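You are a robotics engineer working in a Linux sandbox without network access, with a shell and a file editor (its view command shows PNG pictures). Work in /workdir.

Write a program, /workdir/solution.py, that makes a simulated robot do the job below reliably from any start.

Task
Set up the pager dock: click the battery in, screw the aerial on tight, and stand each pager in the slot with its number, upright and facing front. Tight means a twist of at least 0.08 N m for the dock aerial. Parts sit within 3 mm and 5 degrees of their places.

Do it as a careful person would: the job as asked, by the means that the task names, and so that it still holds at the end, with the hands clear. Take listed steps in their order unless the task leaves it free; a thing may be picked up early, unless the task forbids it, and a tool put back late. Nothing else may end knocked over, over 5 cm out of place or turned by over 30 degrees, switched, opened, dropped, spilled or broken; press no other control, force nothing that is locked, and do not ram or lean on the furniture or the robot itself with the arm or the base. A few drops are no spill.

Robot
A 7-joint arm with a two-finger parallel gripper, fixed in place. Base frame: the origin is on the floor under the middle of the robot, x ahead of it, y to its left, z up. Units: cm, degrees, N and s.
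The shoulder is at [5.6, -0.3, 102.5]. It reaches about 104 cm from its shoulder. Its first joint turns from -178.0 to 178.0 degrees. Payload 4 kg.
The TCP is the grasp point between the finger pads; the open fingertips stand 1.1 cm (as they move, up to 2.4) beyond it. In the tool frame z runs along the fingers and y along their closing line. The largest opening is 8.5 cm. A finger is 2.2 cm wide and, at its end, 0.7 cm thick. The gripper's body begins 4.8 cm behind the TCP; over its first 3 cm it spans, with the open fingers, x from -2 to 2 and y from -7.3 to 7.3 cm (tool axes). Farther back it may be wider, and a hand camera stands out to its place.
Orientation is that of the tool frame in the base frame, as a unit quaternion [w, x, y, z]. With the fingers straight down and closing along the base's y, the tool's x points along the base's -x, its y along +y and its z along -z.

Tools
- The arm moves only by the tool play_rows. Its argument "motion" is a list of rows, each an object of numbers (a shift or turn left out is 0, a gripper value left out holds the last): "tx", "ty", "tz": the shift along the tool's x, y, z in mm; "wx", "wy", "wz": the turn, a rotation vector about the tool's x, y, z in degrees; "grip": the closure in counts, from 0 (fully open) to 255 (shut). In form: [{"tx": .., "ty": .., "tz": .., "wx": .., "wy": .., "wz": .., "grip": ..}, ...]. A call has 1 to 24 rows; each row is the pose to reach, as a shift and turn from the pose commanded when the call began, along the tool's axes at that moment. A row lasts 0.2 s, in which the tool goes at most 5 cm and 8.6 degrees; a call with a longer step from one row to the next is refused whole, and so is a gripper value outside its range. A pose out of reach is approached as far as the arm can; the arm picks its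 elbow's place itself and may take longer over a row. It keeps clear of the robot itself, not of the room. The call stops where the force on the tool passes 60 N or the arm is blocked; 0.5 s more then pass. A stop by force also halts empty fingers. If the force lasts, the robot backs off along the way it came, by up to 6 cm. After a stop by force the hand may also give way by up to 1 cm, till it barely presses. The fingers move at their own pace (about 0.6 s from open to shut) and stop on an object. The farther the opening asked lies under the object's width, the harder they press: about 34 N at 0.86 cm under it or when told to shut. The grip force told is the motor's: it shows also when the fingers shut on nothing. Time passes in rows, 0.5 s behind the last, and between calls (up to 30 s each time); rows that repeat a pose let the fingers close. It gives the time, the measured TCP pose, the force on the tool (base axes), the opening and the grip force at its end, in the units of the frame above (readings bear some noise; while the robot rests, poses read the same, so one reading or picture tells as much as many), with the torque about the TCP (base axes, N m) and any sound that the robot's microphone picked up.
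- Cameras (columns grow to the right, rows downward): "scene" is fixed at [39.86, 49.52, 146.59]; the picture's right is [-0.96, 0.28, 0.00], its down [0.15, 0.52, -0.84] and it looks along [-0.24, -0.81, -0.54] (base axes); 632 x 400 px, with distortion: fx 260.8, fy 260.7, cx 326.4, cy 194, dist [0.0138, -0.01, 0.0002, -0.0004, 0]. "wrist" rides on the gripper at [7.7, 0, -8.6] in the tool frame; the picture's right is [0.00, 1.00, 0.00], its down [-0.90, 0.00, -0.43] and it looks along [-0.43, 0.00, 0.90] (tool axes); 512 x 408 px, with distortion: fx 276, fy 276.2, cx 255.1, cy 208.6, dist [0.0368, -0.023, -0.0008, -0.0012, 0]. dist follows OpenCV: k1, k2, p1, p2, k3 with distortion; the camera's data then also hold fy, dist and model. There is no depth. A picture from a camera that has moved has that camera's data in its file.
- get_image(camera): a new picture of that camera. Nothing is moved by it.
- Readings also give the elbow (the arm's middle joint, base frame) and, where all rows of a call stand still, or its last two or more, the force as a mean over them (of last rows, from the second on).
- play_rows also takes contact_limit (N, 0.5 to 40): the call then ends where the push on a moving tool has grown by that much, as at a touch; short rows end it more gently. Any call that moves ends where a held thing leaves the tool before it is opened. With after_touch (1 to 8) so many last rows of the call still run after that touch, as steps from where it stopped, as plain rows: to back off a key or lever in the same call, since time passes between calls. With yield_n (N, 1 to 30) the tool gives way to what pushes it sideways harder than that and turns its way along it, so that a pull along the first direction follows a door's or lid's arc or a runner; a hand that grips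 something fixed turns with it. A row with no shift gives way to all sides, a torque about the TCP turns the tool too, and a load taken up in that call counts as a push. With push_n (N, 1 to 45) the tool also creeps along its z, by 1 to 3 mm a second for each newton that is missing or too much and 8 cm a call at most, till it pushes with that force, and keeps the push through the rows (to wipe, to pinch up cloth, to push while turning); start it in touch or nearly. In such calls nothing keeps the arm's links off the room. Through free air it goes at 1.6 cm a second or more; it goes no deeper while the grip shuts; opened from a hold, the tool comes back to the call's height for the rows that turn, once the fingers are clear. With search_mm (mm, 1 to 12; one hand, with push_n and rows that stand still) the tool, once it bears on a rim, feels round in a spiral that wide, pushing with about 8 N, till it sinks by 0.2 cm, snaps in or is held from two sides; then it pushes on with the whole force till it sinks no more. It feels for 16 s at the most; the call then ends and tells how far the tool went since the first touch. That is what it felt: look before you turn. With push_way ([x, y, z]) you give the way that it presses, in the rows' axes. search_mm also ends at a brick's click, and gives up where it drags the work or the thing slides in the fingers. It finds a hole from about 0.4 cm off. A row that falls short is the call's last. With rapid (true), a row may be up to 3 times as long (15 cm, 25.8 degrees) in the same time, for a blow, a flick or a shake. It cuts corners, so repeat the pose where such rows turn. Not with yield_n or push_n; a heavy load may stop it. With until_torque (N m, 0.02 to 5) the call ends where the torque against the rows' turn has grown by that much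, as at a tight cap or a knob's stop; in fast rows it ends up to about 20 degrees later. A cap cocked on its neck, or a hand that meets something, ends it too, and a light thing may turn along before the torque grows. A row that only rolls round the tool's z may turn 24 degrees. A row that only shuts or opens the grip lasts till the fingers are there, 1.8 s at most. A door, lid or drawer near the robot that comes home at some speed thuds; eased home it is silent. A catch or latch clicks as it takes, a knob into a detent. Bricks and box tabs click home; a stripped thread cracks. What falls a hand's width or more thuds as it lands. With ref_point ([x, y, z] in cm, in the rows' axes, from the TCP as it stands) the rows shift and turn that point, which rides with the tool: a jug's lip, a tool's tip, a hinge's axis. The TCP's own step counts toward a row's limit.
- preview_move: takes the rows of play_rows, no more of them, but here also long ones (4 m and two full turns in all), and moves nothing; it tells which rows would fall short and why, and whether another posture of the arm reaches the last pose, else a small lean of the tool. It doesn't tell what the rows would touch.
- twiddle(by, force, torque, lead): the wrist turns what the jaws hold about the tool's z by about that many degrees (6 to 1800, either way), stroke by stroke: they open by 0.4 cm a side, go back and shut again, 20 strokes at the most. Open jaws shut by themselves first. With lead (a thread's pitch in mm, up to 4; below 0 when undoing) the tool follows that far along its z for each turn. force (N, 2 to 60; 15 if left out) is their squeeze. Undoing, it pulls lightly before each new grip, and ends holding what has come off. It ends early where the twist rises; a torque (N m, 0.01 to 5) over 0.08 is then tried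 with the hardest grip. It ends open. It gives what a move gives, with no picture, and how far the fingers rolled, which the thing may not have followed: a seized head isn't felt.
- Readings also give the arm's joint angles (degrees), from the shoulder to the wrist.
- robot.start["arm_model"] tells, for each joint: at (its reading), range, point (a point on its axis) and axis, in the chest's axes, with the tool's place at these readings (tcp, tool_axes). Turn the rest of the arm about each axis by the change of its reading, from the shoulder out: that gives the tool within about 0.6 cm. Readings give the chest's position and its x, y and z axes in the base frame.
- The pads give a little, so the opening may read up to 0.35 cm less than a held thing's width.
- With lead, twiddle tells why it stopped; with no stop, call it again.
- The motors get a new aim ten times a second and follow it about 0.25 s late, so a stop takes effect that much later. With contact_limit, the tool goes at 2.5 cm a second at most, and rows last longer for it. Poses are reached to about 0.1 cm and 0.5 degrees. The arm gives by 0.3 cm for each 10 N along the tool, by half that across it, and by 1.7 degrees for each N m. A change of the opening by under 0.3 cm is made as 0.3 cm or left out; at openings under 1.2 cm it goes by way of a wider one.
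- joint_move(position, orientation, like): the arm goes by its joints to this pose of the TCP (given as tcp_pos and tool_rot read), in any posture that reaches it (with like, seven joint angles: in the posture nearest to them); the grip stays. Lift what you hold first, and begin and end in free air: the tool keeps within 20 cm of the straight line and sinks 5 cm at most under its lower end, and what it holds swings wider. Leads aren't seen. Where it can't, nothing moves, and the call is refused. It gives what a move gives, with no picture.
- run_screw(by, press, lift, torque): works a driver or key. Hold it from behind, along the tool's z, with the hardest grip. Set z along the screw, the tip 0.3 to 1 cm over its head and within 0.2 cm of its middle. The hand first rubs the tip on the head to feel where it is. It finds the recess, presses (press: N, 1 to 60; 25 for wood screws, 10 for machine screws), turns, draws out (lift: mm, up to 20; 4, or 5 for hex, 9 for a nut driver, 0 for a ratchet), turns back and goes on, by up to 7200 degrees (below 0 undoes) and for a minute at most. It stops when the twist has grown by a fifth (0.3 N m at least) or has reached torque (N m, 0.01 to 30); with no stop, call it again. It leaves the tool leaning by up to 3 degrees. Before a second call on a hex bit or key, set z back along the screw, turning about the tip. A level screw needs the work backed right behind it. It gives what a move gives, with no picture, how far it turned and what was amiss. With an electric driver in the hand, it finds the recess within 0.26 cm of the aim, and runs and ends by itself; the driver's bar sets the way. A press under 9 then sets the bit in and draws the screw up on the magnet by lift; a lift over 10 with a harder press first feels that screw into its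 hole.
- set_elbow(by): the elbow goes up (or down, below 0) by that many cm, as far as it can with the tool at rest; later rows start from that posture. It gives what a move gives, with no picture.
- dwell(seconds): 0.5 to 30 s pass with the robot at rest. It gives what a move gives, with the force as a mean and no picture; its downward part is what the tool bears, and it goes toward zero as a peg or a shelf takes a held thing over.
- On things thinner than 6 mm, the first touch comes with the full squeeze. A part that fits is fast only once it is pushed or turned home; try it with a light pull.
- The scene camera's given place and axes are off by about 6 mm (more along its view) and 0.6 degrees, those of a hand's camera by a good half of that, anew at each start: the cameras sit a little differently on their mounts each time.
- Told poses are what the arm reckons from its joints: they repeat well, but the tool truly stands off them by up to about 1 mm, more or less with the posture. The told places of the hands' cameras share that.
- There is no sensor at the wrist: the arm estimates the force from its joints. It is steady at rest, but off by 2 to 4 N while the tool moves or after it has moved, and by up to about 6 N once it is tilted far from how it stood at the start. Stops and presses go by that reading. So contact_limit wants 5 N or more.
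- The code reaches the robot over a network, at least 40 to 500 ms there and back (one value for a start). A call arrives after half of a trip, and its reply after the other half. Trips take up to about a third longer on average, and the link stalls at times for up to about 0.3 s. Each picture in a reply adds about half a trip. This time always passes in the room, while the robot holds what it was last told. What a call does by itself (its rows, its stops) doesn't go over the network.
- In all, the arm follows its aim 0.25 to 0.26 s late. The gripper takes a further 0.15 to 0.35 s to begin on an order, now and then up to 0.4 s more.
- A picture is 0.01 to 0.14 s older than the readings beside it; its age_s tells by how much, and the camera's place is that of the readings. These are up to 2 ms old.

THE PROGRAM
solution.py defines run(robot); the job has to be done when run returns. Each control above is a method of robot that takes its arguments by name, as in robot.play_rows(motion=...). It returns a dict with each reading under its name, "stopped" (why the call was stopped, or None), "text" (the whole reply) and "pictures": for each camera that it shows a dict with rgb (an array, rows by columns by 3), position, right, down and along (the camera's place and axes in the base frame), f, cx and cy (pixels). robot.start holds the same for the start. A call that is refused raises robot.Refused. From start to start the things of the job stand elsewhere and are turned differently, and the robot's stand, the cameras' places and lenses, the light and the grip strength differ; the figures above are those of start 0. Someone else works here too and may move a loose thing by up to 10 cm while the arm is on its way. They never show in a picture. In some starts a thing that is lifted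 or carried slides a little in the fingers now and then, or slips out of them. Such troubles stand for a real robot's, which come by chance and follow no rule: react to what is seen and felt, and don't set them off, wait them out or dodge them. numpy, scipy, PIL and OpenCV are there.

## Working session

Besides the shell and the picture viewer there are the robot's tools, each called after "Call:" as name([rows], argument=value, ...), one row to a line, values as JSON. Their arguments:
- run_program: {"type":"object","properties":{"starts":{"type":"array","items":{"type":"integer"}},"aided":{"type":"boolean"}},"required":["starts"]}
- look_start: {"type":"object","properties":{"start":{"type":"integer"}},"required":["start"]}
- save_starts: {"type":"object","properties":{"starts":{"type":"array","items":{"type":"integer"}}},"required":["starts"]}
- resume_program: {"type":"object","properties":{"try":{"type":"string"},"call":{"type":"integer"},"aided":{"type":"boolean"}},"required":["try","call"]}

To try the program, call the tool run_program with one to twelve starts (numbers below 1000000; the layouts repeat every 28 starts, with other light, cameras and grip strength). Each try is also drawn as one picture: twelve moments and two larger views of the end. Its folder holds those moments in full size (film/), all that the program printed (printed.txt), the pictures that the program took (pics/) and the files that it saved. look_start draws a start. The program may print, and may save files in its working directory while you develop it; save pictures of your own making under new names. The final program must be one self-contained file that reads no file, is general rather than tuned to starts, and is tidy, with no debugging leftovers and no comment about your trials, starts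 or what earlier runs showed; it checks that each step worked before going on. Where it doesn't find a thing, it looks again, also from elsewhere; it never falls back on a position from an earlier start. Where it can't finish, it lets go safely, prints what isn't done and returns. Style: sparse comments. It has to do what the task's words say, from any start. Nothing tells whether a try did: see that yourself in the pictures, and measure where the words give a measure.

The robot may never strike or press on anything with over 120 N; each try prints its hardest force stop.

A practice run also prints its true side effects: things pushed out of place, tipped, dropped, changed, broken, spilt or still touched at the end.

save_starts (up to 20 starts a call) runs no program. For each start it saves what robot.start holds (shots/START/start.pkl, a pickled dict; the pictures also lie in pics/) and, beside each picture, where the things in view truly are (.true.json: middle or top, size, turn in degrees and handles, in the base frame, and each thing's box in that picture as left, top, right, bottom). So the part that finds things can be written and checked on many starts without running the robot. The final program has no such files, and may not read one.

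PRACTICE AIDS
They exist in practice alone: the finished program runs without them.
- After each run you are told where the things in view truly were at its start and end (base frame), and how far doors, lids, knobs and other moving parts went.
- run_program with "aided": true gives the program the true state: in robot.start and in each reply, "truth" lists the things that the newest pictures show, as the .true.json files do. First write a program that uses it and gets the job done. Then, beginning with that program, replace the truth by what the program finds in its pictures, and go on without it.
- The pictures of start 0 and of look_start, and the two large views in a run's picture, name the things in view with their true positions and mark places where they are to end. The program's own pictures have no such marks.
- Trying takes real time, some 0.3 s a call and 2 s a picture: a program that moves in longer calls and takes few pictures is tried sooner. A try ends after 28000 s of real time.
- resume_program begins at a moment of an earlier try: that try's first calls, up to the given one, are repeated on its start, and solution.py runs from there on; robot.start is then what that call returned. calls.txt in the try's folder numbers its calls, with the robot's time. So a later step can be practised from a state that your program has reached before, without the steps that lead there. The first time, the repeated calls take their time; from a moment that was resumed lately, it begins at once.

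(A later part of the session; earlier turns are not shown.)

Call:
run_program(starts=[400,401,402,403,404,405,406,407,408,409,410,411])

```text
start 400: the program ran to its end; ended at 1028 s after 475 calls; force stops 0; side effects: none; picture: runs/032_start400/film.png
truly, at the start (base frame, cm): number six pager middle [45.9, -55.3, 91.6], turned -169.0 degrees; number three pager middle [35.9, -40.5, 91.6], turned -178.0 degrees; number eight pager middle [26.8, -41.9, 91.6], turned 164.0 degrees; number one pager middle [16.4, -43.3, 91.6], turned -177.0 degrees; number four pager middle [9.7, -43.2, 91.6], turned 177.0 degrees; number seven pager middle [-0.2, -43.4, 91.6], turned 163.0 degrees; number two pager middle [34.6, -54.5, 91.6], turned -177.0 degrees; number five pager middle [4.7, -55.6, 91.6], turned 175.0 degrees; dock battery middle [2.2, -65.4, 92.0], turned -155.0 degrees; dock aerial middle [40.2, -55.5, 94.4], turned 180.0 degrees; water bottle middle [35.0, -67.5, 101.5], turned 180.0 degrees; pager dock middle [19.0, -60.5, 93.1], turned 180.0 degrees
truly, at the end (base frame, cm): number six pager middle [15.4, -56.1, 97.7], turned -180.0 degrees; number three pager middle [22.6, -59.5, 97.7], turned 180.0 degrees; number eight pager middle [15.4, -63.0, 97.7], turned -180.0 degrees; number one pager middle [22.6, -52.7, 97.7], turned 180.0 degrees; number four pager middle [22.6, -62.9, 97.7], turned -180.0 degrees; number seven pager middle [15.4, -59.5, 97.7], turned 180.0 degrees; number two pager middle [22.6, -56.1, 97.7], turned -180.0 degrees; number five pager middle [15.4, -52.7, 97.7], turned -180.0 degrees; dock battery middle [22.0, -68.0, 94.2], turned -180.0 degrees; dock aerial middle [13.5, -68.2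, 97.0], turned 149.0 degrees; pager dock middle [19.0, -60.5, 93.1], turned -180.0 degrees; water bottle middle [35.0, -67.5, 101.5], turned 180.0 degrees; rubber stamp middle [23.0, -76.0, 94.8], turned 180.0 degrees; lid middle [46.0, -67.7, 102.5], turned 180.0 degrees; takeaway cup middle [46.0, -67.5, 96.5], turned 180.0 degrees
truly, parts that move: power slider slides from 0 (shut) to 12 (open) mm: 12 at the start, 12 to 12 on the way, 12 at the end; print key slides from 0 (shut) to 2 (open) mm: -0 at the start, -0 to -0 on the way, -0 at the end; microwave door turns from 0 (shut) to 100 (open) degrees: 0 at the start, 0 to 0 on the way, 0 at the end; ink pad lid turns from 0 (shut) to 180 (open) degrees: 180 at the start, 180 to 180 on the way, 180 at the end
Trouble: the aerial isn't where it was.
The dock is set up.

start 401: the program ran to its end; ended at 1041 s after 506 calls; force stops 0; side effects: none; picture: runs/032_start401/film.png
truly, at the start (base frame, cm): number six pager middle [42.1, -42.4, 91.6], turned -161.0 degrees; number three pager middle [32.0, -42.7, 91.6], turned 163.0 degrees; number eight pager middle [23.0, -40.8, 91.6], turned 170.0 degrees; number one pager middle [15.7, -42.8, 91.6], turned -178.0 degrees; number four pager middle [8.8, -42.6, 91.6], turned -177.0 degrees; number seven pager middle [-0.7, -42.2, 91.6], turned -179.0 degrees; number two pager middle [33.2, -54.7, 91.6], turned -167.0 degrees; number five pager middle [2.8, -54.1, 91.6], turned 156.0 degrees; dock battery middle [3.3, -71.7, 92.0], turned -156.0 degrees; dock aerial middle [41.6, -56.2, 94.4], turned 161.0 degrees; lid middle [35.0, -67.5, 111.9], turned 180.0 degrees; pager dock middle [19.0, -60.5, 93.1], turned 180.0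 degrees; water bottle middle [35.0, -67.5, 101.5], turned 180.0 degrees; lid middle [46.0, -67.7, 102.5], turned 180.0 degrees
truly, at the end (base frame, cm): number six pager middle [15.3, -56.1, 97.7], turned 180.0 degrees; number three pager middle [22.5, -59.5, 97.7], turned 180.0 degrees; number eight pager middle [15.3, -62.9, 97.7], turned 180.0 degrees; number one pager middle [22.5, -52.7, 97.7], turned 180.0 degrees; number four pager middle [22.5, -62.9, 97.7], turned -180.0 degrees; number seven pager middle [15.3, -59.5, 97.7], turned 180.0 degrees; number two pager middle [22.5, -56.1, 97.7], turned 180.0 degrees; number five pager middle [15.4, -52.7, 97.7], turned 180.0 degrees; dock battery middle [22.0, -68.0, 94.2], turned -180.0 degrees; dock aerial middle [13.5, -68.2, 97.0], turned 102.0 degrees; pager dock middle [19.0, -60.5, 93.1], turned 180.0 degrees; lid middle [35.0, -67.5, 111.9], turned 180.0 degrees; water bottle middle [35.0, -67.5, 101.5], turned 180.0 degrees; rubber stamp middle [23.0, -76.0, 94.8], turned 180.0 degrees; lid middle [46.0, -67.7, 102.5], turned 180.0 degrees; takeaway cup middle [46.0, -67.5, 96.5], turned 180.0 degrees
truly, parts that move: power slider slides from 0 (shut) to 12 (open) mm: 12 at the start, 12 to 12 on the way, 12 at the end; print key slides from 0 (shut) to 2 (open) mm: -0 at the start, -0 to -0 on the way, -0 at the end; microwave door turns from 0 (shut) to 100 (open) degrees: 0 at the start, 0 to 0 on the way, 0 at the end; paper lid turns from 0 (shut) to 100 (open) degrees: -0 at the start, -0 to -0 on the way, -0 at the end
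Trouble: the arm stopped in row 14: the held thing left the tool.
The dock is set up.

start 402: the program ran to its end; ended at 995 s after 429 calls; force stops 0; side effects: none; picture: runs/032_start402/film.png
truly, at the start (base frame, cm): number six pager middle [33.4, 54.2, 91.6], turned -80.0 degrees; number three pager middle [31.5, 45.8, 91.6], turned -110.0 degrees; number eight pager middle [32.3, 34.0, 91.6], turned -79.0 degrees; number one pager middle [31.2, 26.2, 91.6], turned -92.0 degrees; number four pager middle [30.9, 17.3, 91.6], turned -88.0 degrees; number seven pager middle [30.6, 9.9, 91.6], turned -86.0 degrees; number two pager middle [47.5, 44.9, 91.6], turned -91.0 degrees; number five pager middle [48.9, 11.0, 91.6], turned -93.0 degrees; dock battery middle [67.7, 17.4, 92.0], turned 93.0 degrees; dock aerial middle [45.1, 53.2, 94.4], turned -96.0 degrees; lid middle [57.5, 45.0, 111.9], turned -90.0 degrees; pager dock middle [50.5, 29.0, 93.1], turned -90.0 degrees; water bottle middle [57.5, 45.0, 101.5], turned -90.0 degrees; lid middle [57.7, 56.0, 102.5], turned -90.0 degrees; rubber stamp middle [66.0, 33.0, 94.8], turned -90.0 degrees; takeaway cup middle [57.5, 56.0, 96.5], turned -90.0 degrees
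truly, at the end (base frame, cm): number six pager middle [46.1, 25.4, 97.7], turned -90.0 degrees; number three pager middle [49.5, 32.5, 97.7], turned -90.0 degrees; number eight pager middle [52.9, 25.4, 97.7], turned -90.0 degrees; number one pager middle [42.8, 32.6, 97.7], turned -90.0 degrees; number four pager middle [53.0, 32.6, 97.7], turned -90.0 degrees; number seven pager middle [49.5, 25.4, 97.7], turned -90.0 degrees; number two pager middle [46.1, 32.6, 97.7], turned -90.0 degrees; number five pager middle [42.7, 25.4, 97.7], turned -90.0 degrees; dock battery middle [58.0, 32.0, 94.2], turned -90.0 degrees; dock aerial middle [58.2, 23.5, 97.0], turned -156.0 degrees; pager dock middle [50.5, 29.0, 93.1], turned -90.0 degrees; lid middle [57.5, 45.0, 111.9], turned -90.0 degrees; water bottle middle [57.5, 45.0, 101.5], turned -90.0 degrees; rubber stamp middle [66.0, 33.0, 94.8], turned -90.0 degrees; lid middle [57.7, 56.0, 102.5], turned -90.0 degrees; takeaway cup middle [57.5, 56.0, 96.5], turned -90.0 degrees
truly, parts that move: microwave door turns from 0 (shut) to 100 (open) degrees: 0 at the start, 0 to 0 on the way, 0 at the end; power slider slides from 0 (shut) to 12 (open) mm: 12 at the start, 12 to 12 on the way, 12 at the end; print key slides from 0 (shut) to 2 (open) mm: -0 at the start, -0 to -0 on the way, -0 at the end; paper lid turns from 0 (shut) to 100 (open) degrees: -0 at the start, -0 to -0 on the way, -0 at the end
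The dock is set up.

start 403: the program ran to its end; ended at 1033 s after 460 calls; force stops 0; side effects: none; picture: runs/032_start403/film.png
truly, at the start (base frame, cm): number six pager middle [55.6, -0.5, 91.6], turned -161.0 degrees; number three pager middle [45.4, -7.4, 91.6], turned -156.0 degrees; number eight pager middle [39.3, -12.4, 91.6], turned -130.0 degrees; number one pager middle [32.8, -18.0, 91.6], turned -136.0 degrees; number four pager middle [29.0, -25.2, 91.6], turned -134.0 degrees; number seven pager middle [23.3, -30.1, 91.6], turned -128.0 degrees; number two pager middle [55.0, -14.3, 91.6], turned -142.0 degrees; number five pager middle [32.6, -37.5, 91.6], turned -138.0 degrees; dock battery middle [40.9, -43.4, 92.0], turned -120.0 degrees; dock aerial middle [65.2, -11.0, 94.4], turned -153.0 degrees; lid middle [65.4, -23.0, 111.9], turned -135.0 degrees; pager dock middle [49.1, -29.3, 93.1], turned -135.0 degrees; water bottle middle [65.4, -23.0, 101.5], turned -135.0 degrees; lid middle [73.3, -15.3, 102.5], turned -135.0 degrees; takeaway cup middle [73.2, -15.2, 96.5], turned -135.0 degrees
truly, at the end (base frame, cm): number six pager middle [43.5, -28.8, 97.7], turned -135.0 degrees; number three pager middle [51.0, -26.2, 97.7], turned -135.0 degrees; number eight pager middle [48.3, -33.7, 97.7], turned -135.0 degrees; number one pager middle [46.2, -21.4, 97.7], turned -134.0 degrees; number four pager middle [53.4, -28.6, 97.7], turned -135.0 degrees; number seven pager middle [45.9, -31.3, 97.7], turned -135.0 degrees; number two pager middle [48.6, -23.8, 97.7], turned -135.0 degrees; number five pager middle [41.1, -26.4, 97.7], turned -135.0 degrees; dock battery middle [56.6, -32.6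, 94.2], turned -135.0 degrees; dock aerial middle [50.7, -38.7, 97.0], turned 160.0 degrees; pager dock middle [49.2, -29.4, 93.1], turned -135.0 degrees; lid middle [65.4, -23.0, 111.9], turned -135.0 degrees; water bottle middle [65.4, -23.0, 101.5], turned -135.0 degrees; rubber stamp middle [62.9, -37.5, 94.8], turned -135.0 degrees; lid middle [73.3, -15.3, 102.5], turned -135.0 degrees; power slider middle [63.5, -57.8, 102.6], slid to 1.2 (shut 0.0, open 1.2)
truly, parts that move: power slider slides from 0 (shut) to 12 (open) mm: 12 at the start, 12 to 12 on the way, 12 at the end; print key slides from 0 (shut) to 2 (open) mm: -0 at the start, -0 to -0 on the way, -0 at the end; microwave door turns from 0 (shut) to 100 (open) degrees: 0 at the start, 0 to 0 on the way, 0 at the end
The dock is set up.

start 404: the program ran to its end; ended at 1164 s after 503 calls; force stops 0; side effects: none; picture: runs/032_start404/film.png
truly, at the start (base frame, cm): number six pager middle [56.0, -11.6, 91.6], turned -146.0 degrees; number three pager middle [39.9, -13.6, 91.6], turned -121.0 degrees; number eight pager middle [33.9, -18.0, 91.6], turned -136.0 degrees; number one pager middle [28.4, -25.6, 91.6], turned -147.0 degrees; number four pager middle [20.6, -30.3, 91.6], turned -129.0 degrees; number seven pager middle [16.2, -38.5, 91.6], turned -124.0 degrees; number two pager middle [50.4, -23.2, 91.6], turned -141.0 degrees; number five pager middle [26.5, -46.8, 91.6], turned -127.0 degrees; dock battery middle [40.0, -53.8, 92.0], turned 76.0 degrees; dock aerial middle [46.5, -11.2, 94.4], turned -146.0 degrees; pager dock middle [42.1, -36.4, 93.1], turned -135.0 degrees; lid middle [58.3, -30.0, 111.9], turned -135.0 degrees
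truly, at the end (base frame, cm): number six pager middle [36.4, -35.9, 97.7], turned -135.0 degrees; number three pager middle [44.0, -33.2, 97.7], turned -135.0 degrees; number eight pager middle [41.3, -40.7, 97.7], turned -135.0 degrees; number one pager middle [39.1, -28.4, 97.7], turned -135.0 degrees; number four pager middle [46.4, -35.6, 97.7], turned -135.0 degrees; number seven pager middle [38.8, -38.3, 97.7], turned -135.0 degrees; number two pager middle [41.5, -30.8, 97.7], turned -135.0 degrees; number five pager middle [34.0, -33.5, 97.7], turned -135.0 degrees; dock battery middle [49.5, -39.6, 94.2], turned -135.0 degrees; dock aerial middle [43.6, -45.8, 97.0], turned 139.0 degrees; lid middle [58.3, -30.0, 111.9], turned -135.0 degrees; pager dock middle [42.1, -36.4, 93.1], turned -135.0 degrees; water bottle middle [58.3, -30.0, 101.5], turned -135.0 degrees; lid middle [66.2, -22.4, 102.5], turned -135.0 degrees; rubber stamp middle [55.9, -44.5, 94.8], turned -135.0 degrees; takeaway cup middle [66.1, -22.3, 96.5], turned -135.0 degrees
truly, parts that move: microwave door turns from 0 (shut) to 100 (open) degrees: 0 at the start, 0 to 0 on the way, 0 at the end; power slider slides from 0 (shut) to 12 (open) mm: 12 at the start, 12 to 12 on the way, 12 at the end; print key slides from 0 (shut) to 2 (open) mm: -0 at the start, -0 to -0 on the way, -0 at the end; paper lid turns from 0 (shut) to 100 (open) degrees: -0 at the start, -0 to -0 on the way, -0 at the end
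Trouble: the arm stopped in row 1: the held thing left the tool.
The dock is set up.

start 405: the program ran to its end; ended at 932 s after 472 calls; force stops 0; side effects: none; picture: runs/032_start405/film.png
truly, at the start (base frame, cm): number six pager middle [53.8, -5.5, 91.6], turned -119.0 degrees; number three pager middle [44.4, -13.3, 91.6], turned -131.0 degrees; number eight pager middle [38.8, -21.2, 91.6], turned -137.0 degrees; number one pager middle [34.9, -26.7, 91.6], turned -140.0 degrees; number four pager middle [29.3, -30.9, 91.6], turned -132.0 degrees; number seven pager middle [21.1, -37.0, 91.6], turned -140.0 degrees; number two pager middle [56.1, -23.2, 91.6], turned -125.0 degrees; number five pager middle [37.8, -47.6, 91.6], turned -113.0 degrees; dock battery middle [44.7, -55.4, 92.0], turned 23.0 degrees; dock aerial middle [59.2, -12.4, 94.4], turned -139.0 degrees; lid middle [65.4, -30.0, 111.9], turned -135.0 degrees; water bottle middle [65.4, -30.0, 101.5], turned -135.0 degrees; lid middle [73.3, -22.4, 102.5], turned -135.0 degrees; pager dock middle [49.2, -36.4, 93.1], turned -135.0 degrees
truly, at the end (base frame, cm): number six pager middle [43.5, -35.8, 97.7], turned -135.0 degrees; number three pager middle [51.0, -33.1, 97.7], turned -135.0 degrees; number eight pager middle [48.3, -40.6, 97.7], turned -135.0 degrees; number one pager middle [46.2, -28.3, 97.7], turned -135.0 degrees; number four pager middle [53.4, -35.5, 97.7], turned -135.0 degrees; number seven pager middle [45.9, -38.2, 97.7], turned -135.0 degrees; number two pager middle [48.6, -30.7, 97.7], turned -135.0 degrees; number five pager middle [41.1, -33.4, 97.7], turned -135.0 degrees; dock battery middle [56.6, -39.6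, 94.2], turned -135.0 degrees; dock aerial middle [50.7, -45.7, 97.0], turned 177.0 degrees; pager dock middle [49.1, -36.4, 93.1], turned -135.0 degrees; lid middle [65.4, -30.0, 111.9], turned -135.0 degrees; water bottle middle [65.4, -30.0, 101.5], turned -135.0 degrees; rubber stamp middle [62.9, -44.5, 94.8], turned -135.0 degrees; lid middle [73.3, -22.4, 102.5], turned -135.0 degrees; takeaway cup middle [73.2, -22.3, 96.5], turned -135.0 degrees
truly, parts that move: power slider slides from 0 (shut) to 12 (open) mm: 12 at the start, 12 to 12 on the way, 12 at the end; print key slides from 0 (shut) to 2 (open) mm: -0 at the start, -0 to -0 on the way, -0 at the end; microwave door turns from 0 (shut) to 100 (open) degrees: 0 at the start, 0 to 0 on the way, 0 at the end; paper lid turns from 0 (shut) to 100 (open) degrees: -0 at the start, -0 to -0 on the way, -0 at the end
The dock is set up.

start 406: the program ran to its end; ended at 903 s after 444 calls; force stops 0; side effects: none; picture: runs/032_start406/film.png
truly, at the start (base frame, cm): number six pager middle [43.0, -38.3, 91.6], turned 167.0 degrees; number three pager middle [31.2, -35.7, 91.6], turned 176.0 degrees; number eight pager middle [24.3, -36.1, 91.6], turned 178.0 degrees; number one pager middle [17.0, -35.5, 91.6], turned -180.0 degrees; number four pager middle [10.1, -36.4, 91.6], turned 178.0 degrees; number seven pager middle [0.7, -36.8, 91.6], turned -169.0 degrees; number two pager middle [32.7, -48.1, 91.6], turned -171.0 degrees; number five pager middle [2.5, -53.9, 91.6], turned 172.0 degrees; dock battery middle [3.0, -63.0, 92.0], turned -174.0 degrees; dock aerial middle [44.6, -51.5, 91.8], turned 83.0 degrees
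truly, at the end (base frame, cm): number six pager middle [15.4, -51.2, 97.7], turned -180.0 degrees; number three pager middle [22.7, -54.6, 97.7], turned -179.0 degrees; number eight pager middle [15.5, -58.0, 97.7], turned -180.0 degrees; number one pager middle [22.6, -47.8, 97.7], turned -179.0 degrees; number four pager middle [22.7, -58.0, 97.7], turned -180.0 degrees; number seven pager middle [15.5, -54.6, 97.7], turned -179.0 degrees; number two pager middle [22.7, -51.1, 97.7], turned -180.0 degrees; number five pager middle [15.4, -47.8, 97.7], turned -180.0 degrees; dock battery middle [22.1, -63.0, 94.2], turned -179.0 degrees; dock aerial middle [13.6, -63.3, 97.0], turned 112.0 degrees; lid middle [35.0, -62.5, 111.9], turned 180.0 degrees; pager dock middle [19.0, -55.6, 93.1], turned -180.0 degrees; water bottle middle [35.0, -62.5, 101.5], turned 180.0 degrees; rubber stamp middle [23.0, -71.0, 94.8], turned 180.0 degrees; lid middle [46.0, -62.7, 102.5], turned 180.0 degrees; takeaway cup middle [46.0, -62.5, 96.5], turned 180.0 degrees
truly, parts that move: power slider slides from 0 (shut) to 12 (open) mm: 12 at the start, 12 to 12 on the way, 12 at the end; print key slides from 0 (shut) to 2 (open) mm: -0 at the start, -0 to -0 on the way, -0 at the end; microwave door turns from 0 (shut) to 100 (open) degrees: 0 at the start, 0 to 0 on the way, 0 at the end
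The dock is set up.

start 407: the program ran to its end; ended at 1097 s after 456 calls; force stops 0; side effects: none; picture: runs/032_start407/film.png
truly, at the start (base frame, cm): number six pager middle [63.6, -9.6, 91.6], turned -126.0 degrees; number three pager middle [46.5, -12.2, 91.6], turned -145.0 degrees; number eight pager middle [39.6, -19.6, 91.6], turned -152.0 degrees; number one pager middle [35.3, -26.1, 91.6], turned -132.0 degrees; number four pager middle [28.7, -32.2, 91.6], turned -136.0 degrees; number seven pager middle [22.2, -35.5, 91.6], turned -125.0 degrees; number two pager middle [54.0, -22.1, 91.6], turned -125.0 degrees; number five pager middle [32.3, -45.4, 91.6], turned -131.0 degrees; dock battery middle [38.0, -52.5, 92.0], turned -153.0 degrees; dock aerial middle [62.7, -17.7, 94.4], turned -163.0 degrees; pager dock middle [49.2, -36.4, 93.1], turned -135.0 degrees; lid middle [65.4, -30.0, 111.9], turned -135.0 degrees; water bottle middle [65.4, -30.0, 101.5], turned -135.0 degrees; lid middle [73.3, -22.4, 102.5], turned -135.0 degrees; takeaway cup middle [73.2, -22.3, 96.5], turned -135.0 degrees; rubber stamp middle [62.9, -44.5, 94.8], turned -135.0 degrees
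truly, at the end (base frame, cm): number six pager middle [43.6, -35.9, 97.7], turned -135.0 degrees; number three pager middle [51.0, -33.2, 97.7], turned -135.0 degrees; number eight pager middle [48.4, -40.6, 97.7], turned -135.0 degrees; number one pager middle [46.2, -28.3, 97.7], turned -135.0 degrees; number four pager middle [53.4, -35.6, 97.7], turned -135.0 degrees; number seven pager middle [45.9, -38.2, 97.7], turned -135.0 degrees; number two pager middle [48.6, -30.8, 97.7], turned -135.0 degrees; number five pager middle [41.2, -33.5, 97.7], turned -135.0 degrees; dock battery middle [56.6, -39.6, 94.2], turned -134.0 degrees; dock aerial middle [50.8, -45.7, 97.0], turned 153.0 degrees; pager dock middle [49.2, -36.4, 93.1], turned -135.0 degrees; lid middle [65.4, -30.0, 111.9], turned -135.0 degrees; water bottle middle [65.4, -30.0, 101.5], turned -135.0 degrees; rubber stamp middle [62.9, -44.5, 94.8], turned -135.0 degrees; lid middle [73.3, -22.4, 102.5], turned -135.0 degrees; takeaway cup middle [73.2, -22.3, 96.5], turned -135.0 degrees
truly, parts that move: power slider slides from 0 (shut) to 12 (open) mm: 12 at the start, 12 to 12 on the way, 12 at the end; print key slides from 0 (shut) to 2 (open) mm: -0 at the start, -0 to -0 on the way, -0 at the end; microwave door turns from 0 (shut) to 100 (open) degrees: 0 at the start, 0 to 0 on the way, 0 at the end; right bench cupboard door turns from 0 (shut) to 108 (open) degrees: 0 at the start, 0 to 0 on the way, 0 at the end
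The dock is set up.

start 408: the program ran to its end; ended at 918 s after 458 calls; force stops 0; side effects: none; picture: runs/032_start408/film.png
truly, at the start (base frame, cm): number six pager middle [56.9, -10.2, 91.6], turned -156.0 degrees; number three pager middle [44.8, -14.1, 91.6], turned -121.0 degrees; number eight pager middle [40.7, -20.6, 91.6], turned -131.0 degrees; number one pager middle [35.4, -24.8, 91.6], turned -136.0 degrees; number four pager middle [29.1, -30.1, 91.6], turned -134.0 degrees; number seven pager middle [23.9, -38.2, 91.6], turned -138.0 degrees; number two pager middle [54.0, -22.3, 91.6], turned -135.0 degrees; number five pager middle [33.5, -44.9, 91.6], turned -140.0 degrees; dock battery middle [39.5, -52.3, 92.0], turned 141.0 degrees; dock aerial middle [64.4, -15.2, 94.4], turned -144.0 degrees; pager dock middle [49.2, -36.4, 93.1], turned -135.0 degrees; lid middle [65.4, -30.0, 111.9], turned -135.0 degrees; water bottle middle [65.4, -30.0, 101.5], turned -135.0 degrees; rubber stamp middle [62.9, -44.5, 94.8], turned -135.0 degrees
truly, at the end (base frame, cm): number six pager middle [43.6, -35.8, 97.7], turned -135.0 degrees; number three pager middle [51.0, -33.2, 97.7], turned -135.0 degrees; number eight pager middle [48.3, -40.7, 97.7], turned -135.0 degrees; number one pager middle [46.2, -28.3, 97.7], turned -135.0 degrees; number four pager middle [53.4, -35.6, 97.7], turned -135.0 degrees; number seven pager middle [45.9, -38.3, 97.7], turned -135.0 degrees; number two pager middle [48.5, -30.8, 97.7], turned -134.0 degrees; number five pager middle [41.1, -33.4, 97.7], turned -135.0 degrees; dock battery middle [56.6, -39.6, 94.2], turned -135.0 degrees; dock aerial middle [50.7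, -45.7, 97.0], turned 171.0 degrees; pager dock middle [49.2, -36.4, 93.1], turned -135.0 degrees; lid middle [65.4, -30.0, 111.9], turned -135.0 degrees; water bottle middle [65.4, -30.0, 101.5], turned -135.0 degrees; rubber stamp middle [62.9, -44.5, 94.8], turned -135.0 degrees; lid middle [73.3, -22.4, 102.5], turned -135.0 degrees; takeaway cup middle [73.2, -22.3, 96.5], turned -135.0 degrees
truly, parts that move: power slider slides from 0 (shut) to 12 (open) mm: 12 at the start, 12 to 12 on the way, 12 at the end; microwave door turns from 0 (shut) to 100 (open) degrees: 0 at the start, 0 to 0 on the way, 0 at the end; print key slides from 0 (shut) to 2 (open) mm: -0 at the start, -0 to -0 on the way, -0 at the end
The dock is set up.

start 409: the program ran to its end; ended at 926 s after 463 calls; force stops 0; side effects: none; picture: runs/032_start409/film.png
truly, at the start (base frame, cm): number six pager middle [53.8, -14.5, 91.6], turned -120.0 degrees; number three pager middle [43.3, -21.4, 91.6], turned -141.0 degrees; number eight pager middle [40.6, -28.2, 91.6], turned -132.0 degrees; number one pager middle [34.5, -31.9, 91.6], turned -138.0 degrees; number four pager middle [29.7, -36.4, 91.6], turned -137.0 degrees; number seven pager middle [23.8, -44.1, 91.6], turned -135.0 degrees; number two pager middle [53.7, -29.1, 91.6], turned -136.0 degrees; number five pager middle [38.9, -52.8, 91.6], turned -129.0 degrees; dock battery middle [43.9, -60.9, 92.0], turned -155.0 degrees; dock aerial middle [61.2, -22.8, 94.4], turned -132.0 degrees; lid middle [65.4, -37.1, 111.9], turned -135.0 degrees; water bottle middle [65.4, -37.1, 101.5], turned -135.0 degrees; pager dock middle [49.2, -43.5, 93.1], turned -135.0 degrees;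 lid middle [73.3, -29.4, 102.5], turned -135.0 degrees
truly, at the end (base frame, cm): number six pager middle [43.5, -42.9, 97.7], turned -135.0 degrees; number three pager middle [51.0, -40.3, 97.7], turned -135.0 degrees; number eight pager middle [48.3, -47.7, 97.7], turned -135.0 degrees; number one pager middle [46.2, -35.4, 97.7], turned -135.0 degrees; number four pager middle [53.4, -42.7, 97.7], turned -135.0 degrees; number seven pager middle [45.9, -45.3, 97.7], turned -135.0 degrees; number two pager middle [48.6, -37.8, 97.7], turned -135.0 degrees; number five pager middle [41.1, -40.5, 97.7], turned -135.0 degrees; dock battery middle [56.6, -46.7, 94.3], turned -135.0 degrees; dock aerial middle [50.7, -52.8, 97.0], turned -147.0 degrees; lid middle [65.4, -37.1, 111.9], turned -135.0 degrees; pager dock middle [49.1, -43.5, 93.1], turned -135.0 degrees; water bottle middle [65.4, -37.1, 101.5], turned -135.0 degrees; lid middle [73.3, -29.4, 102.5], turned -135.0 degrees; rubber stamp middle [62.9, -51.6, 94.8], turned -135.0 degrees; takeaway cup middle [73.2, -29.3, 96.5], turned -135.0 degrees
truly, parts that move: power slider slides from 0 (shut) to 12 (open) mm: 12 at the start, 12 to 12 on the way, 12 at the end; print key slides from 0 (shut) to 2 (open) mm: -0 at the start, -0 to -0 on the way, -0 at the end; microwave door turns from 0 (shut) to 100 (open) degrees: 0 at the start, 0 to 0 on the way, 0 at the end; paper lid turns from 0 (shut) to 100 (open) degrees: -0 at the start, -0 to -0 on the way, -0 at the end
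The dock is set up.

start 410: the program ran to its end; ended at 1145 s after 554 calls; force stops 0; side effects: none; picture: runs/032_start410/film.png
truly, at the start (base frame, cm): number six pager middle [53.8, -11.3, 91.6], turned -132.0 degrees; number three pager middle [48.3, -17.0, 91.6], turned -126.0 degrees; number eight pager middle [44.4, -25.3, 91.6], turned -133.0 degrees; number one pager middle [37.6, -28.4, 91.6], turned -131.0 degrees; number four pager middle [32.0, -33.7, 91.6], turned -116.0 degrees; number seven pager middle [26.8, -40.5, 91.6], turned -139.0 degrees; number two pager middle [60.7, -26.8, 91.6], turned -117.0 degrees; number five pager middle [39.6, -47.0, 91.6], turned -130.0 degrees; dock battery middle [43.9, -55.9, 92.0], turned -103.0 degrees; dock aerial middle [62.2, -18.8, 91.8], turned 12.0 degrees
truly, at the end (base frame, cm): number six pager middle [47.0, -39.4, 97.7], turned -135.0 degrees; number three pager middle [54.5, -36.7, 97.7], turned -135.0 degrees; number eight pager middle [51.9, -44.1, 97.7], turned -135.0 degrees; number one pager middle [49.7, -31.9, 97.7], turned -135.0 degrees; number four pager middle [57.0, -39.1, 97.7], turned -135.0 degrees; number seven pager middle [49.5, -41.8, 97.7], turned -135.0 degrees; number two pager middle [52.1, -34.2, 97.7], turned -135.0 degrees; number five pager middle [44.6, -37.0, 97.7], turned -135.0 degrees; dock battery middle [60.1, -43.1, 94.2], turned -135.0 degrees; dock aerial middle [54.2, -49.3, 97.0], turned 5.0 degrees; pager dock middle [52.7, -39.9, 93.1], turned -135.0 degrees; lid middle [68.9, -33.6, 111.9], turned -135.0 degrees; water bottle middle [68.9, -33.6, 101.5], turned -135.0 degrees; rubber stamp middle [66.5, -48.1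, 94.8], turned -135.0 degrees; lid middle [76.8, -25.9, 102.5], turned -135.0 degrees; takeaway cup middle [76.7, -25.8, 96.5], turned -135.0 degrees
truly, parts that move: microwave door turns from 0 (shut) to 100 (open) degrees: 0 at the start, 0 to 0 on the way, 0 at the end; power slider slides from 0 (shut) to 12 (open) mm: 12 at the start, 12 to 12 on the way, 12 at the end; print key slides from 0 (shut) to 2 (open) mm: -0 at the start, -0 to -0 on the way, -0 at the end; paper lid turns from 0 (shut) to 100 (open) degrees: -0 at the start, -0 to -0 on the way, -0 at the end
Trouble: the aerial isn't in the fingers.
Trouble: the pager 3 isn't in the fingers.
Trouble: the arm the held thing left the tool.
Trouble: the arm stopped in row 19: the held thing left the tool.
The dock is set up.

start 411: the program ran to its end; ended at 997 s after 505 calls; force stops 0; side effects: none; picture: runs/032_start411/film.png
truly, at the start (base frame, cm): number six pager middle [41.7, -45.8, 91.6], turned 158.0 degrees; number three pager middle [32.2, -43.0, 91.6], turned -177.0 degrees; number eight pager middle [23.1, -41.8, 91.6], turned 172.0 degrees; number one pager middle [16.1, -42.3, 91.6], turned -177.0 degrees; number four pager middle [9.0, -43.3, 91.6], turned -173.0 degrees; number seven pager middle [1.5, -41.7, 91.6], turned -174.0 degrees; number two pager middle [32.4, -57.5, 91.6], turned -177.0 degrees; number five pager middle [-0.6, -56.3, 91.6], turned 167.0 degrees; dock battery middle [1.9, -70.1, 92.0], turned 175.0 degrees; dock aerial middle [43.5, -57.5, 94.4], turned -165.0 degrees; lid middle [35.0, -67.5, 111.9], turned 180.0 degrees
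truly, at the end (base frame, cm): number six pager middle [15.4, -56.1, 97.7], turned -180.0 degrees; number three pager middle [22.6, -59.5, 97.7], turned -180.0 degrees; number eight pager middle [15.4, -62.9, 97.7], turned 180.0 degrees; number one pager middle [22.6, -52.7, 97.7], turned -180.0 degrees; number four pager middle [22.6, -62.9, 97.7], turned -180.0 degrees; number seven pager middle [15.4, -59.5, 97.7], turned -180.0 degrees; number two pager middle [22.6, -56.1, 97.7], turned 180.0 degrees; number five pager middle [15.4, -52.7, 97.7], turned -180.0 degrees; dock battery middle [22.0, -68.0, 94.2], turned -179.0 degrees; dock aerial middle [13.5, -68.2, 97.0], turned 165.0 degrees; pager dock middle [19.0, -60.5, 93.1], turned -180.0 degrees; lid middle [35.0, -67.5, 111.9], turned 180.0 degrees; water bottle middle [35.0, -67.5, 101.5], turned 180.0 degrees; rubber stamp middle [23.0, -76.0, 94.8], turned 180.0 degrees; lid middle [46.0, -67.7, 102.5], turned 180.0 degrees; takeaway cup middle [46.0, -67.5, 96.5], turned 180.0 degrees
truly, parts that move: power slider slides from 0 (shut) to 12 (open) mm: 12 at the start, 12 to 12 on the way, 12 at the end; print key slides from 0 (shut) to 2 (open) mm: -0 at the start, -0 to -0 on the way, -0 at the end; microwave door turns from 0 (shut) to 100 (open) degrees: 0 at the start, 0 to 0 on the way, 0 at the end; paper lid turns from 0 (shut) to 100 (open) degrees: -0 at the start, -0 to -0 on the way, -0 at the end
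Trouble: the arm stopped in row 6: the held thing left the tool.
Trouble: the arm stopped in row 9: the held thing left the tool.
The dock is set up.
```

```bash
cd /workdir && ls runs/032_start409 runs/032_start409/film | head -40; head -c 1500 runs/032_start409/calls.txt; echo; grep -n -i -E "snap|click|push_n" runs/032_start409/calls.txt | head -20; cat runs/032_start409/printed.txt
```

```text
runs/032_start409:
calls.txt
film
film.png
pics
printed.txt
solution.py

runs/032_start409/film:
00_0s.png
01_46s.png
02_74s.png
03_112s.png
04_170s.png
05_215s.png
06_300s.png
07_374s.png
08_523s.png
09_721s.png
10_801s.png
11_926s.png
1 9.2 s joint_move
2 9.2 s get_image
3 10.8 s play_rows
4 13.0 s joint_move
5 13.1 s get_image
6 14.3 s play_rows
7 14.4 s get_image
8 15.3 s play_rows
9 17.0 s joint_move
10 17.1 s get_image
11 18.4 s play_rows
12 18.5 s get_image
13 21.4 s joint_move
14 21.5 s get_image
15 22.7 s play_rows
16 22.8 s get_image
17 23.7 s play_rows
18 26.5 s joint_move
19 26.6 s get_image
20 27.9 s play_rows
21 28.0 s get_image
22 33.7 s play_rows
23 37.1 s joint_move
24 37.2 s get_image
25 45.6 s joint_move
26 45.7 s get_image
27 46.7 s play_rows
28 51.5 s joint_move
29 51.6 s get_image
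30 57.6 s play_rows
31 58.5 s play_rows
32 66.5 s joint_move
33 66.6 s get_image
34 71.3 s play_rows
35 71.4 s get_image
36 73.9 s play_rows
37 75.6 s play_rows
38 77.0 s play_rows
39 77.1 s get_image
40 77.4 s preview_move
41 80.8 s play_rows
42 80.9 s get_image
43 82.6 s play_rows
44 86.2 s play_rows
45 88.2 s play_rows
46 90.2 s play_rows
47 91.5 s play_rows
48 93.5 s play_rows
49 94.8 s play_rows
50 98.2 s joint_move
51 99.0 s play_rows
52 99.1 s get_image
53 102.4 s play_rows
54 103.3 s play_rows
55 106.6 s joint_move
56 107.6 s play_rows
57 107.7 s get_image
58 112.3 s play_rows
59 112.5 s get_image
60 114.9 s play_rows
61 116.1 s play_rows
62 117.5 s play_rows
63 117.8 s get_image
64 118.2 s preview_move
65 123.6 s play_rows
66 124.6 s play_rows
67 124.7 s get_image
68 126.6 s play_rows
69 129.8 s play_rows
70 131.0 s play_rows
71 133.0 s play_rows
72 133.9 s play_rows
73 137.7 s joint_move
74 137.8 s g
The dock is set up.
```

View /workdir/runs/032_start409/film.png

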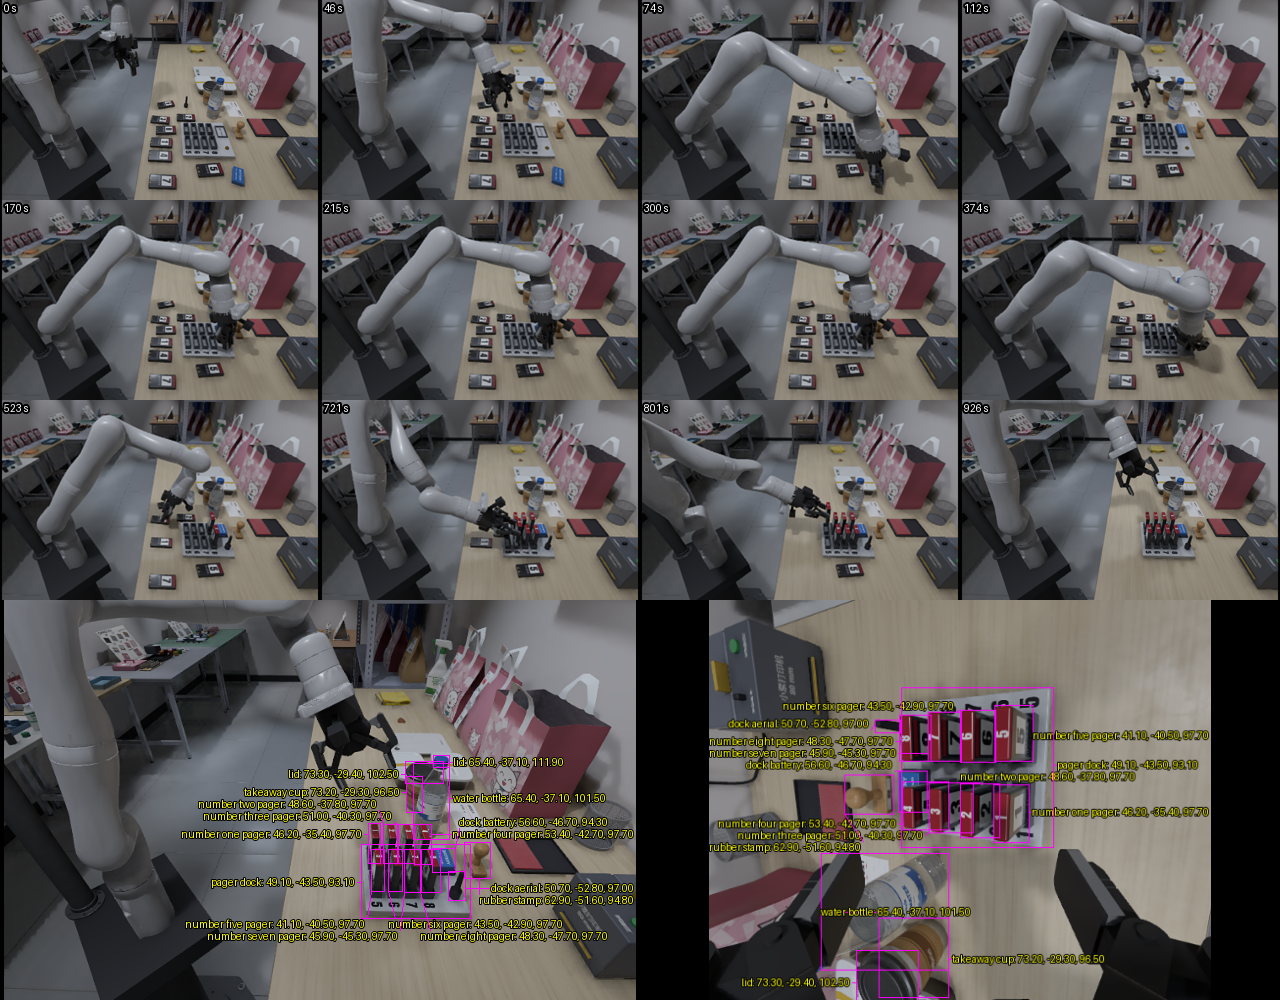

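```bash
cd /workdir && cat > /tmp/meas.py <<'E'
import numpy as np
order=[6,3,8,1,4,7,2,5]
S=[(3.6 if n>4 else -3.6,-7.78+3.4*((n-1)%4)) for n in order]+[(-3.0,7.54),(5.5,7.73)]
R={400:(19.0,-60.5,180,"15.4 -56.1 22.6 -59.5 15.4 -63.0 22.6 -52.7 22.6 -62.9 15.4 -59.5 22.6 -56.1 15.4 -52.7 22.0 -68.0 13.5 -68.2"),
401:(19.0,-60.5,180,"15.3 -56.1 22.5 -59.5 15.3 -62.9 22.5 -52.7 22.5 -62.9 15.3 -59.5 22.5 -56.1 15.4 -52.7 22.0 -68.0 13.5 -68.2"),
402:(50.5,29.0,-90,"46.1 25.4 49.5 32.5 52.9 25.4 42.8 32.6 53.0 32.6 49.5 25.4 46.1 32.6 42.7 25.4 58.0 32.0 58.2 23.5"),
403:(49.2,-29.4,-135,"43.5 -28.8 51.0 -26.2 48.3 -33.7 46.2 -21.4 53.4 -28.6 45.9 -31.3 48.6 -23.8 41.1 -26.4 56.6 -32.6 50.7 -38.7"),
404:(42.1,-36.4,-135,"36.4 -35.9 44.0 -33.2 41.3 -40.7 39.1 -28.4 46.4 -35.6 38.8 -38.3 41.5 -30.8 34.0 -33.5 49.5 -39.6 43.6 -45.8"),
405:(49.1,-36.4,-135,"43.5 -35.8 51.0 -33.1 48.3 -40.6 46.2 -28.3 53.4 -35.5 45.9 -38.2 48.6 -30.7 41.1 -33.4 56.6 -39.6 50.7 -45.7"),
406:(19.0,-55.6,180,"15.4 -51.2 22.7 -54.6 15.5 -58.0 22.6 -47.8 22.7 -58.0 15.5 -54.6 22.7 -51.1 15.4 -47.8 22.1 -63.0 13.6 -63.3"),
407:(49.2,-36.4,-135,"43.6 -35.9 51.0 -33.2 48.4 -40.6 46.2 -28.3 53.4 -35.6 45.9 -38.2 48.6 -30.8 41.2 -33.5 56.6 -39.6 50.8 -45.7"),
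408:(49.2,-36.4,-135,"43.6 -35.8 51.0 -33.2 48.3 -40.7 46.2 -28.3 53.4 -35.6 45.9 -38.3 48.5 -30.8 41.1 -33.4 56.6 -39.6 50.7 -45.7"),
409:(49.1,-43.5,-135,"43.5 -42.9 51.0 -40.3 48.3 -47.7 46.2 -35.4 53.4 -42.7 45.9 -45.3 48.6 -37.8 41.1 -40.5 56.6 -46.7 50.7 -52.8"),
410:(52.7,-39.9,-135,"47.0 -39.4 54.5 -36.7 51.9 -44.1 49.7 -31.9 57.0 -39.1 49.5 -41.8 52.1 -34.2 44.6 -37.0 60.1 -43.1 54.2 -49.3"),
411:(19.0,-60.5,180,"15.4 -56.1 22.6 -59.5 15.4 -62.9 22.6 -52.7 22.6 -62.9 15.4 -59.5 22.6 -56.1 15.4 -52.7 22.0 -68.0 13.5 -68.2")}
for k,(x,y,a,s) in R.items():
    a=np.radians(a);M=np.array([[np.cos(a),-np.sin(a)],[np.sin(a),np.cos(a)]])
    e=np.linalg.norm((np.array(s.split(),float).reshape(-1,2)-[x,y])@M-S,axis=1)
    print(k,"largest offset mm",round(10*e.max(),1))
E
python3 /tmp/meas.py; md5sum solution.py runs/032_start409/solution.py
```

```text
400 largest offset mm 0.8
401 largest offset mm 1.0
402 largest offset mm 1.0
403 largest offset mm 0.9
404 largest offset mm 0.9
405 largest offset mm 0.8
406 largest offset mm 1.7
407 largest offset mm 0.8
408 largest offset mm 1.5
409 largest offset mm 0.8
410 largest offset mm 0.9
411 largest offset mm 0.4
ddae3252292ca5d27b75eedf37ce8e58  solution.py
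ddae3252292ca5d27b75eedf37ce8e58  runs/032_start409/solution.py
```

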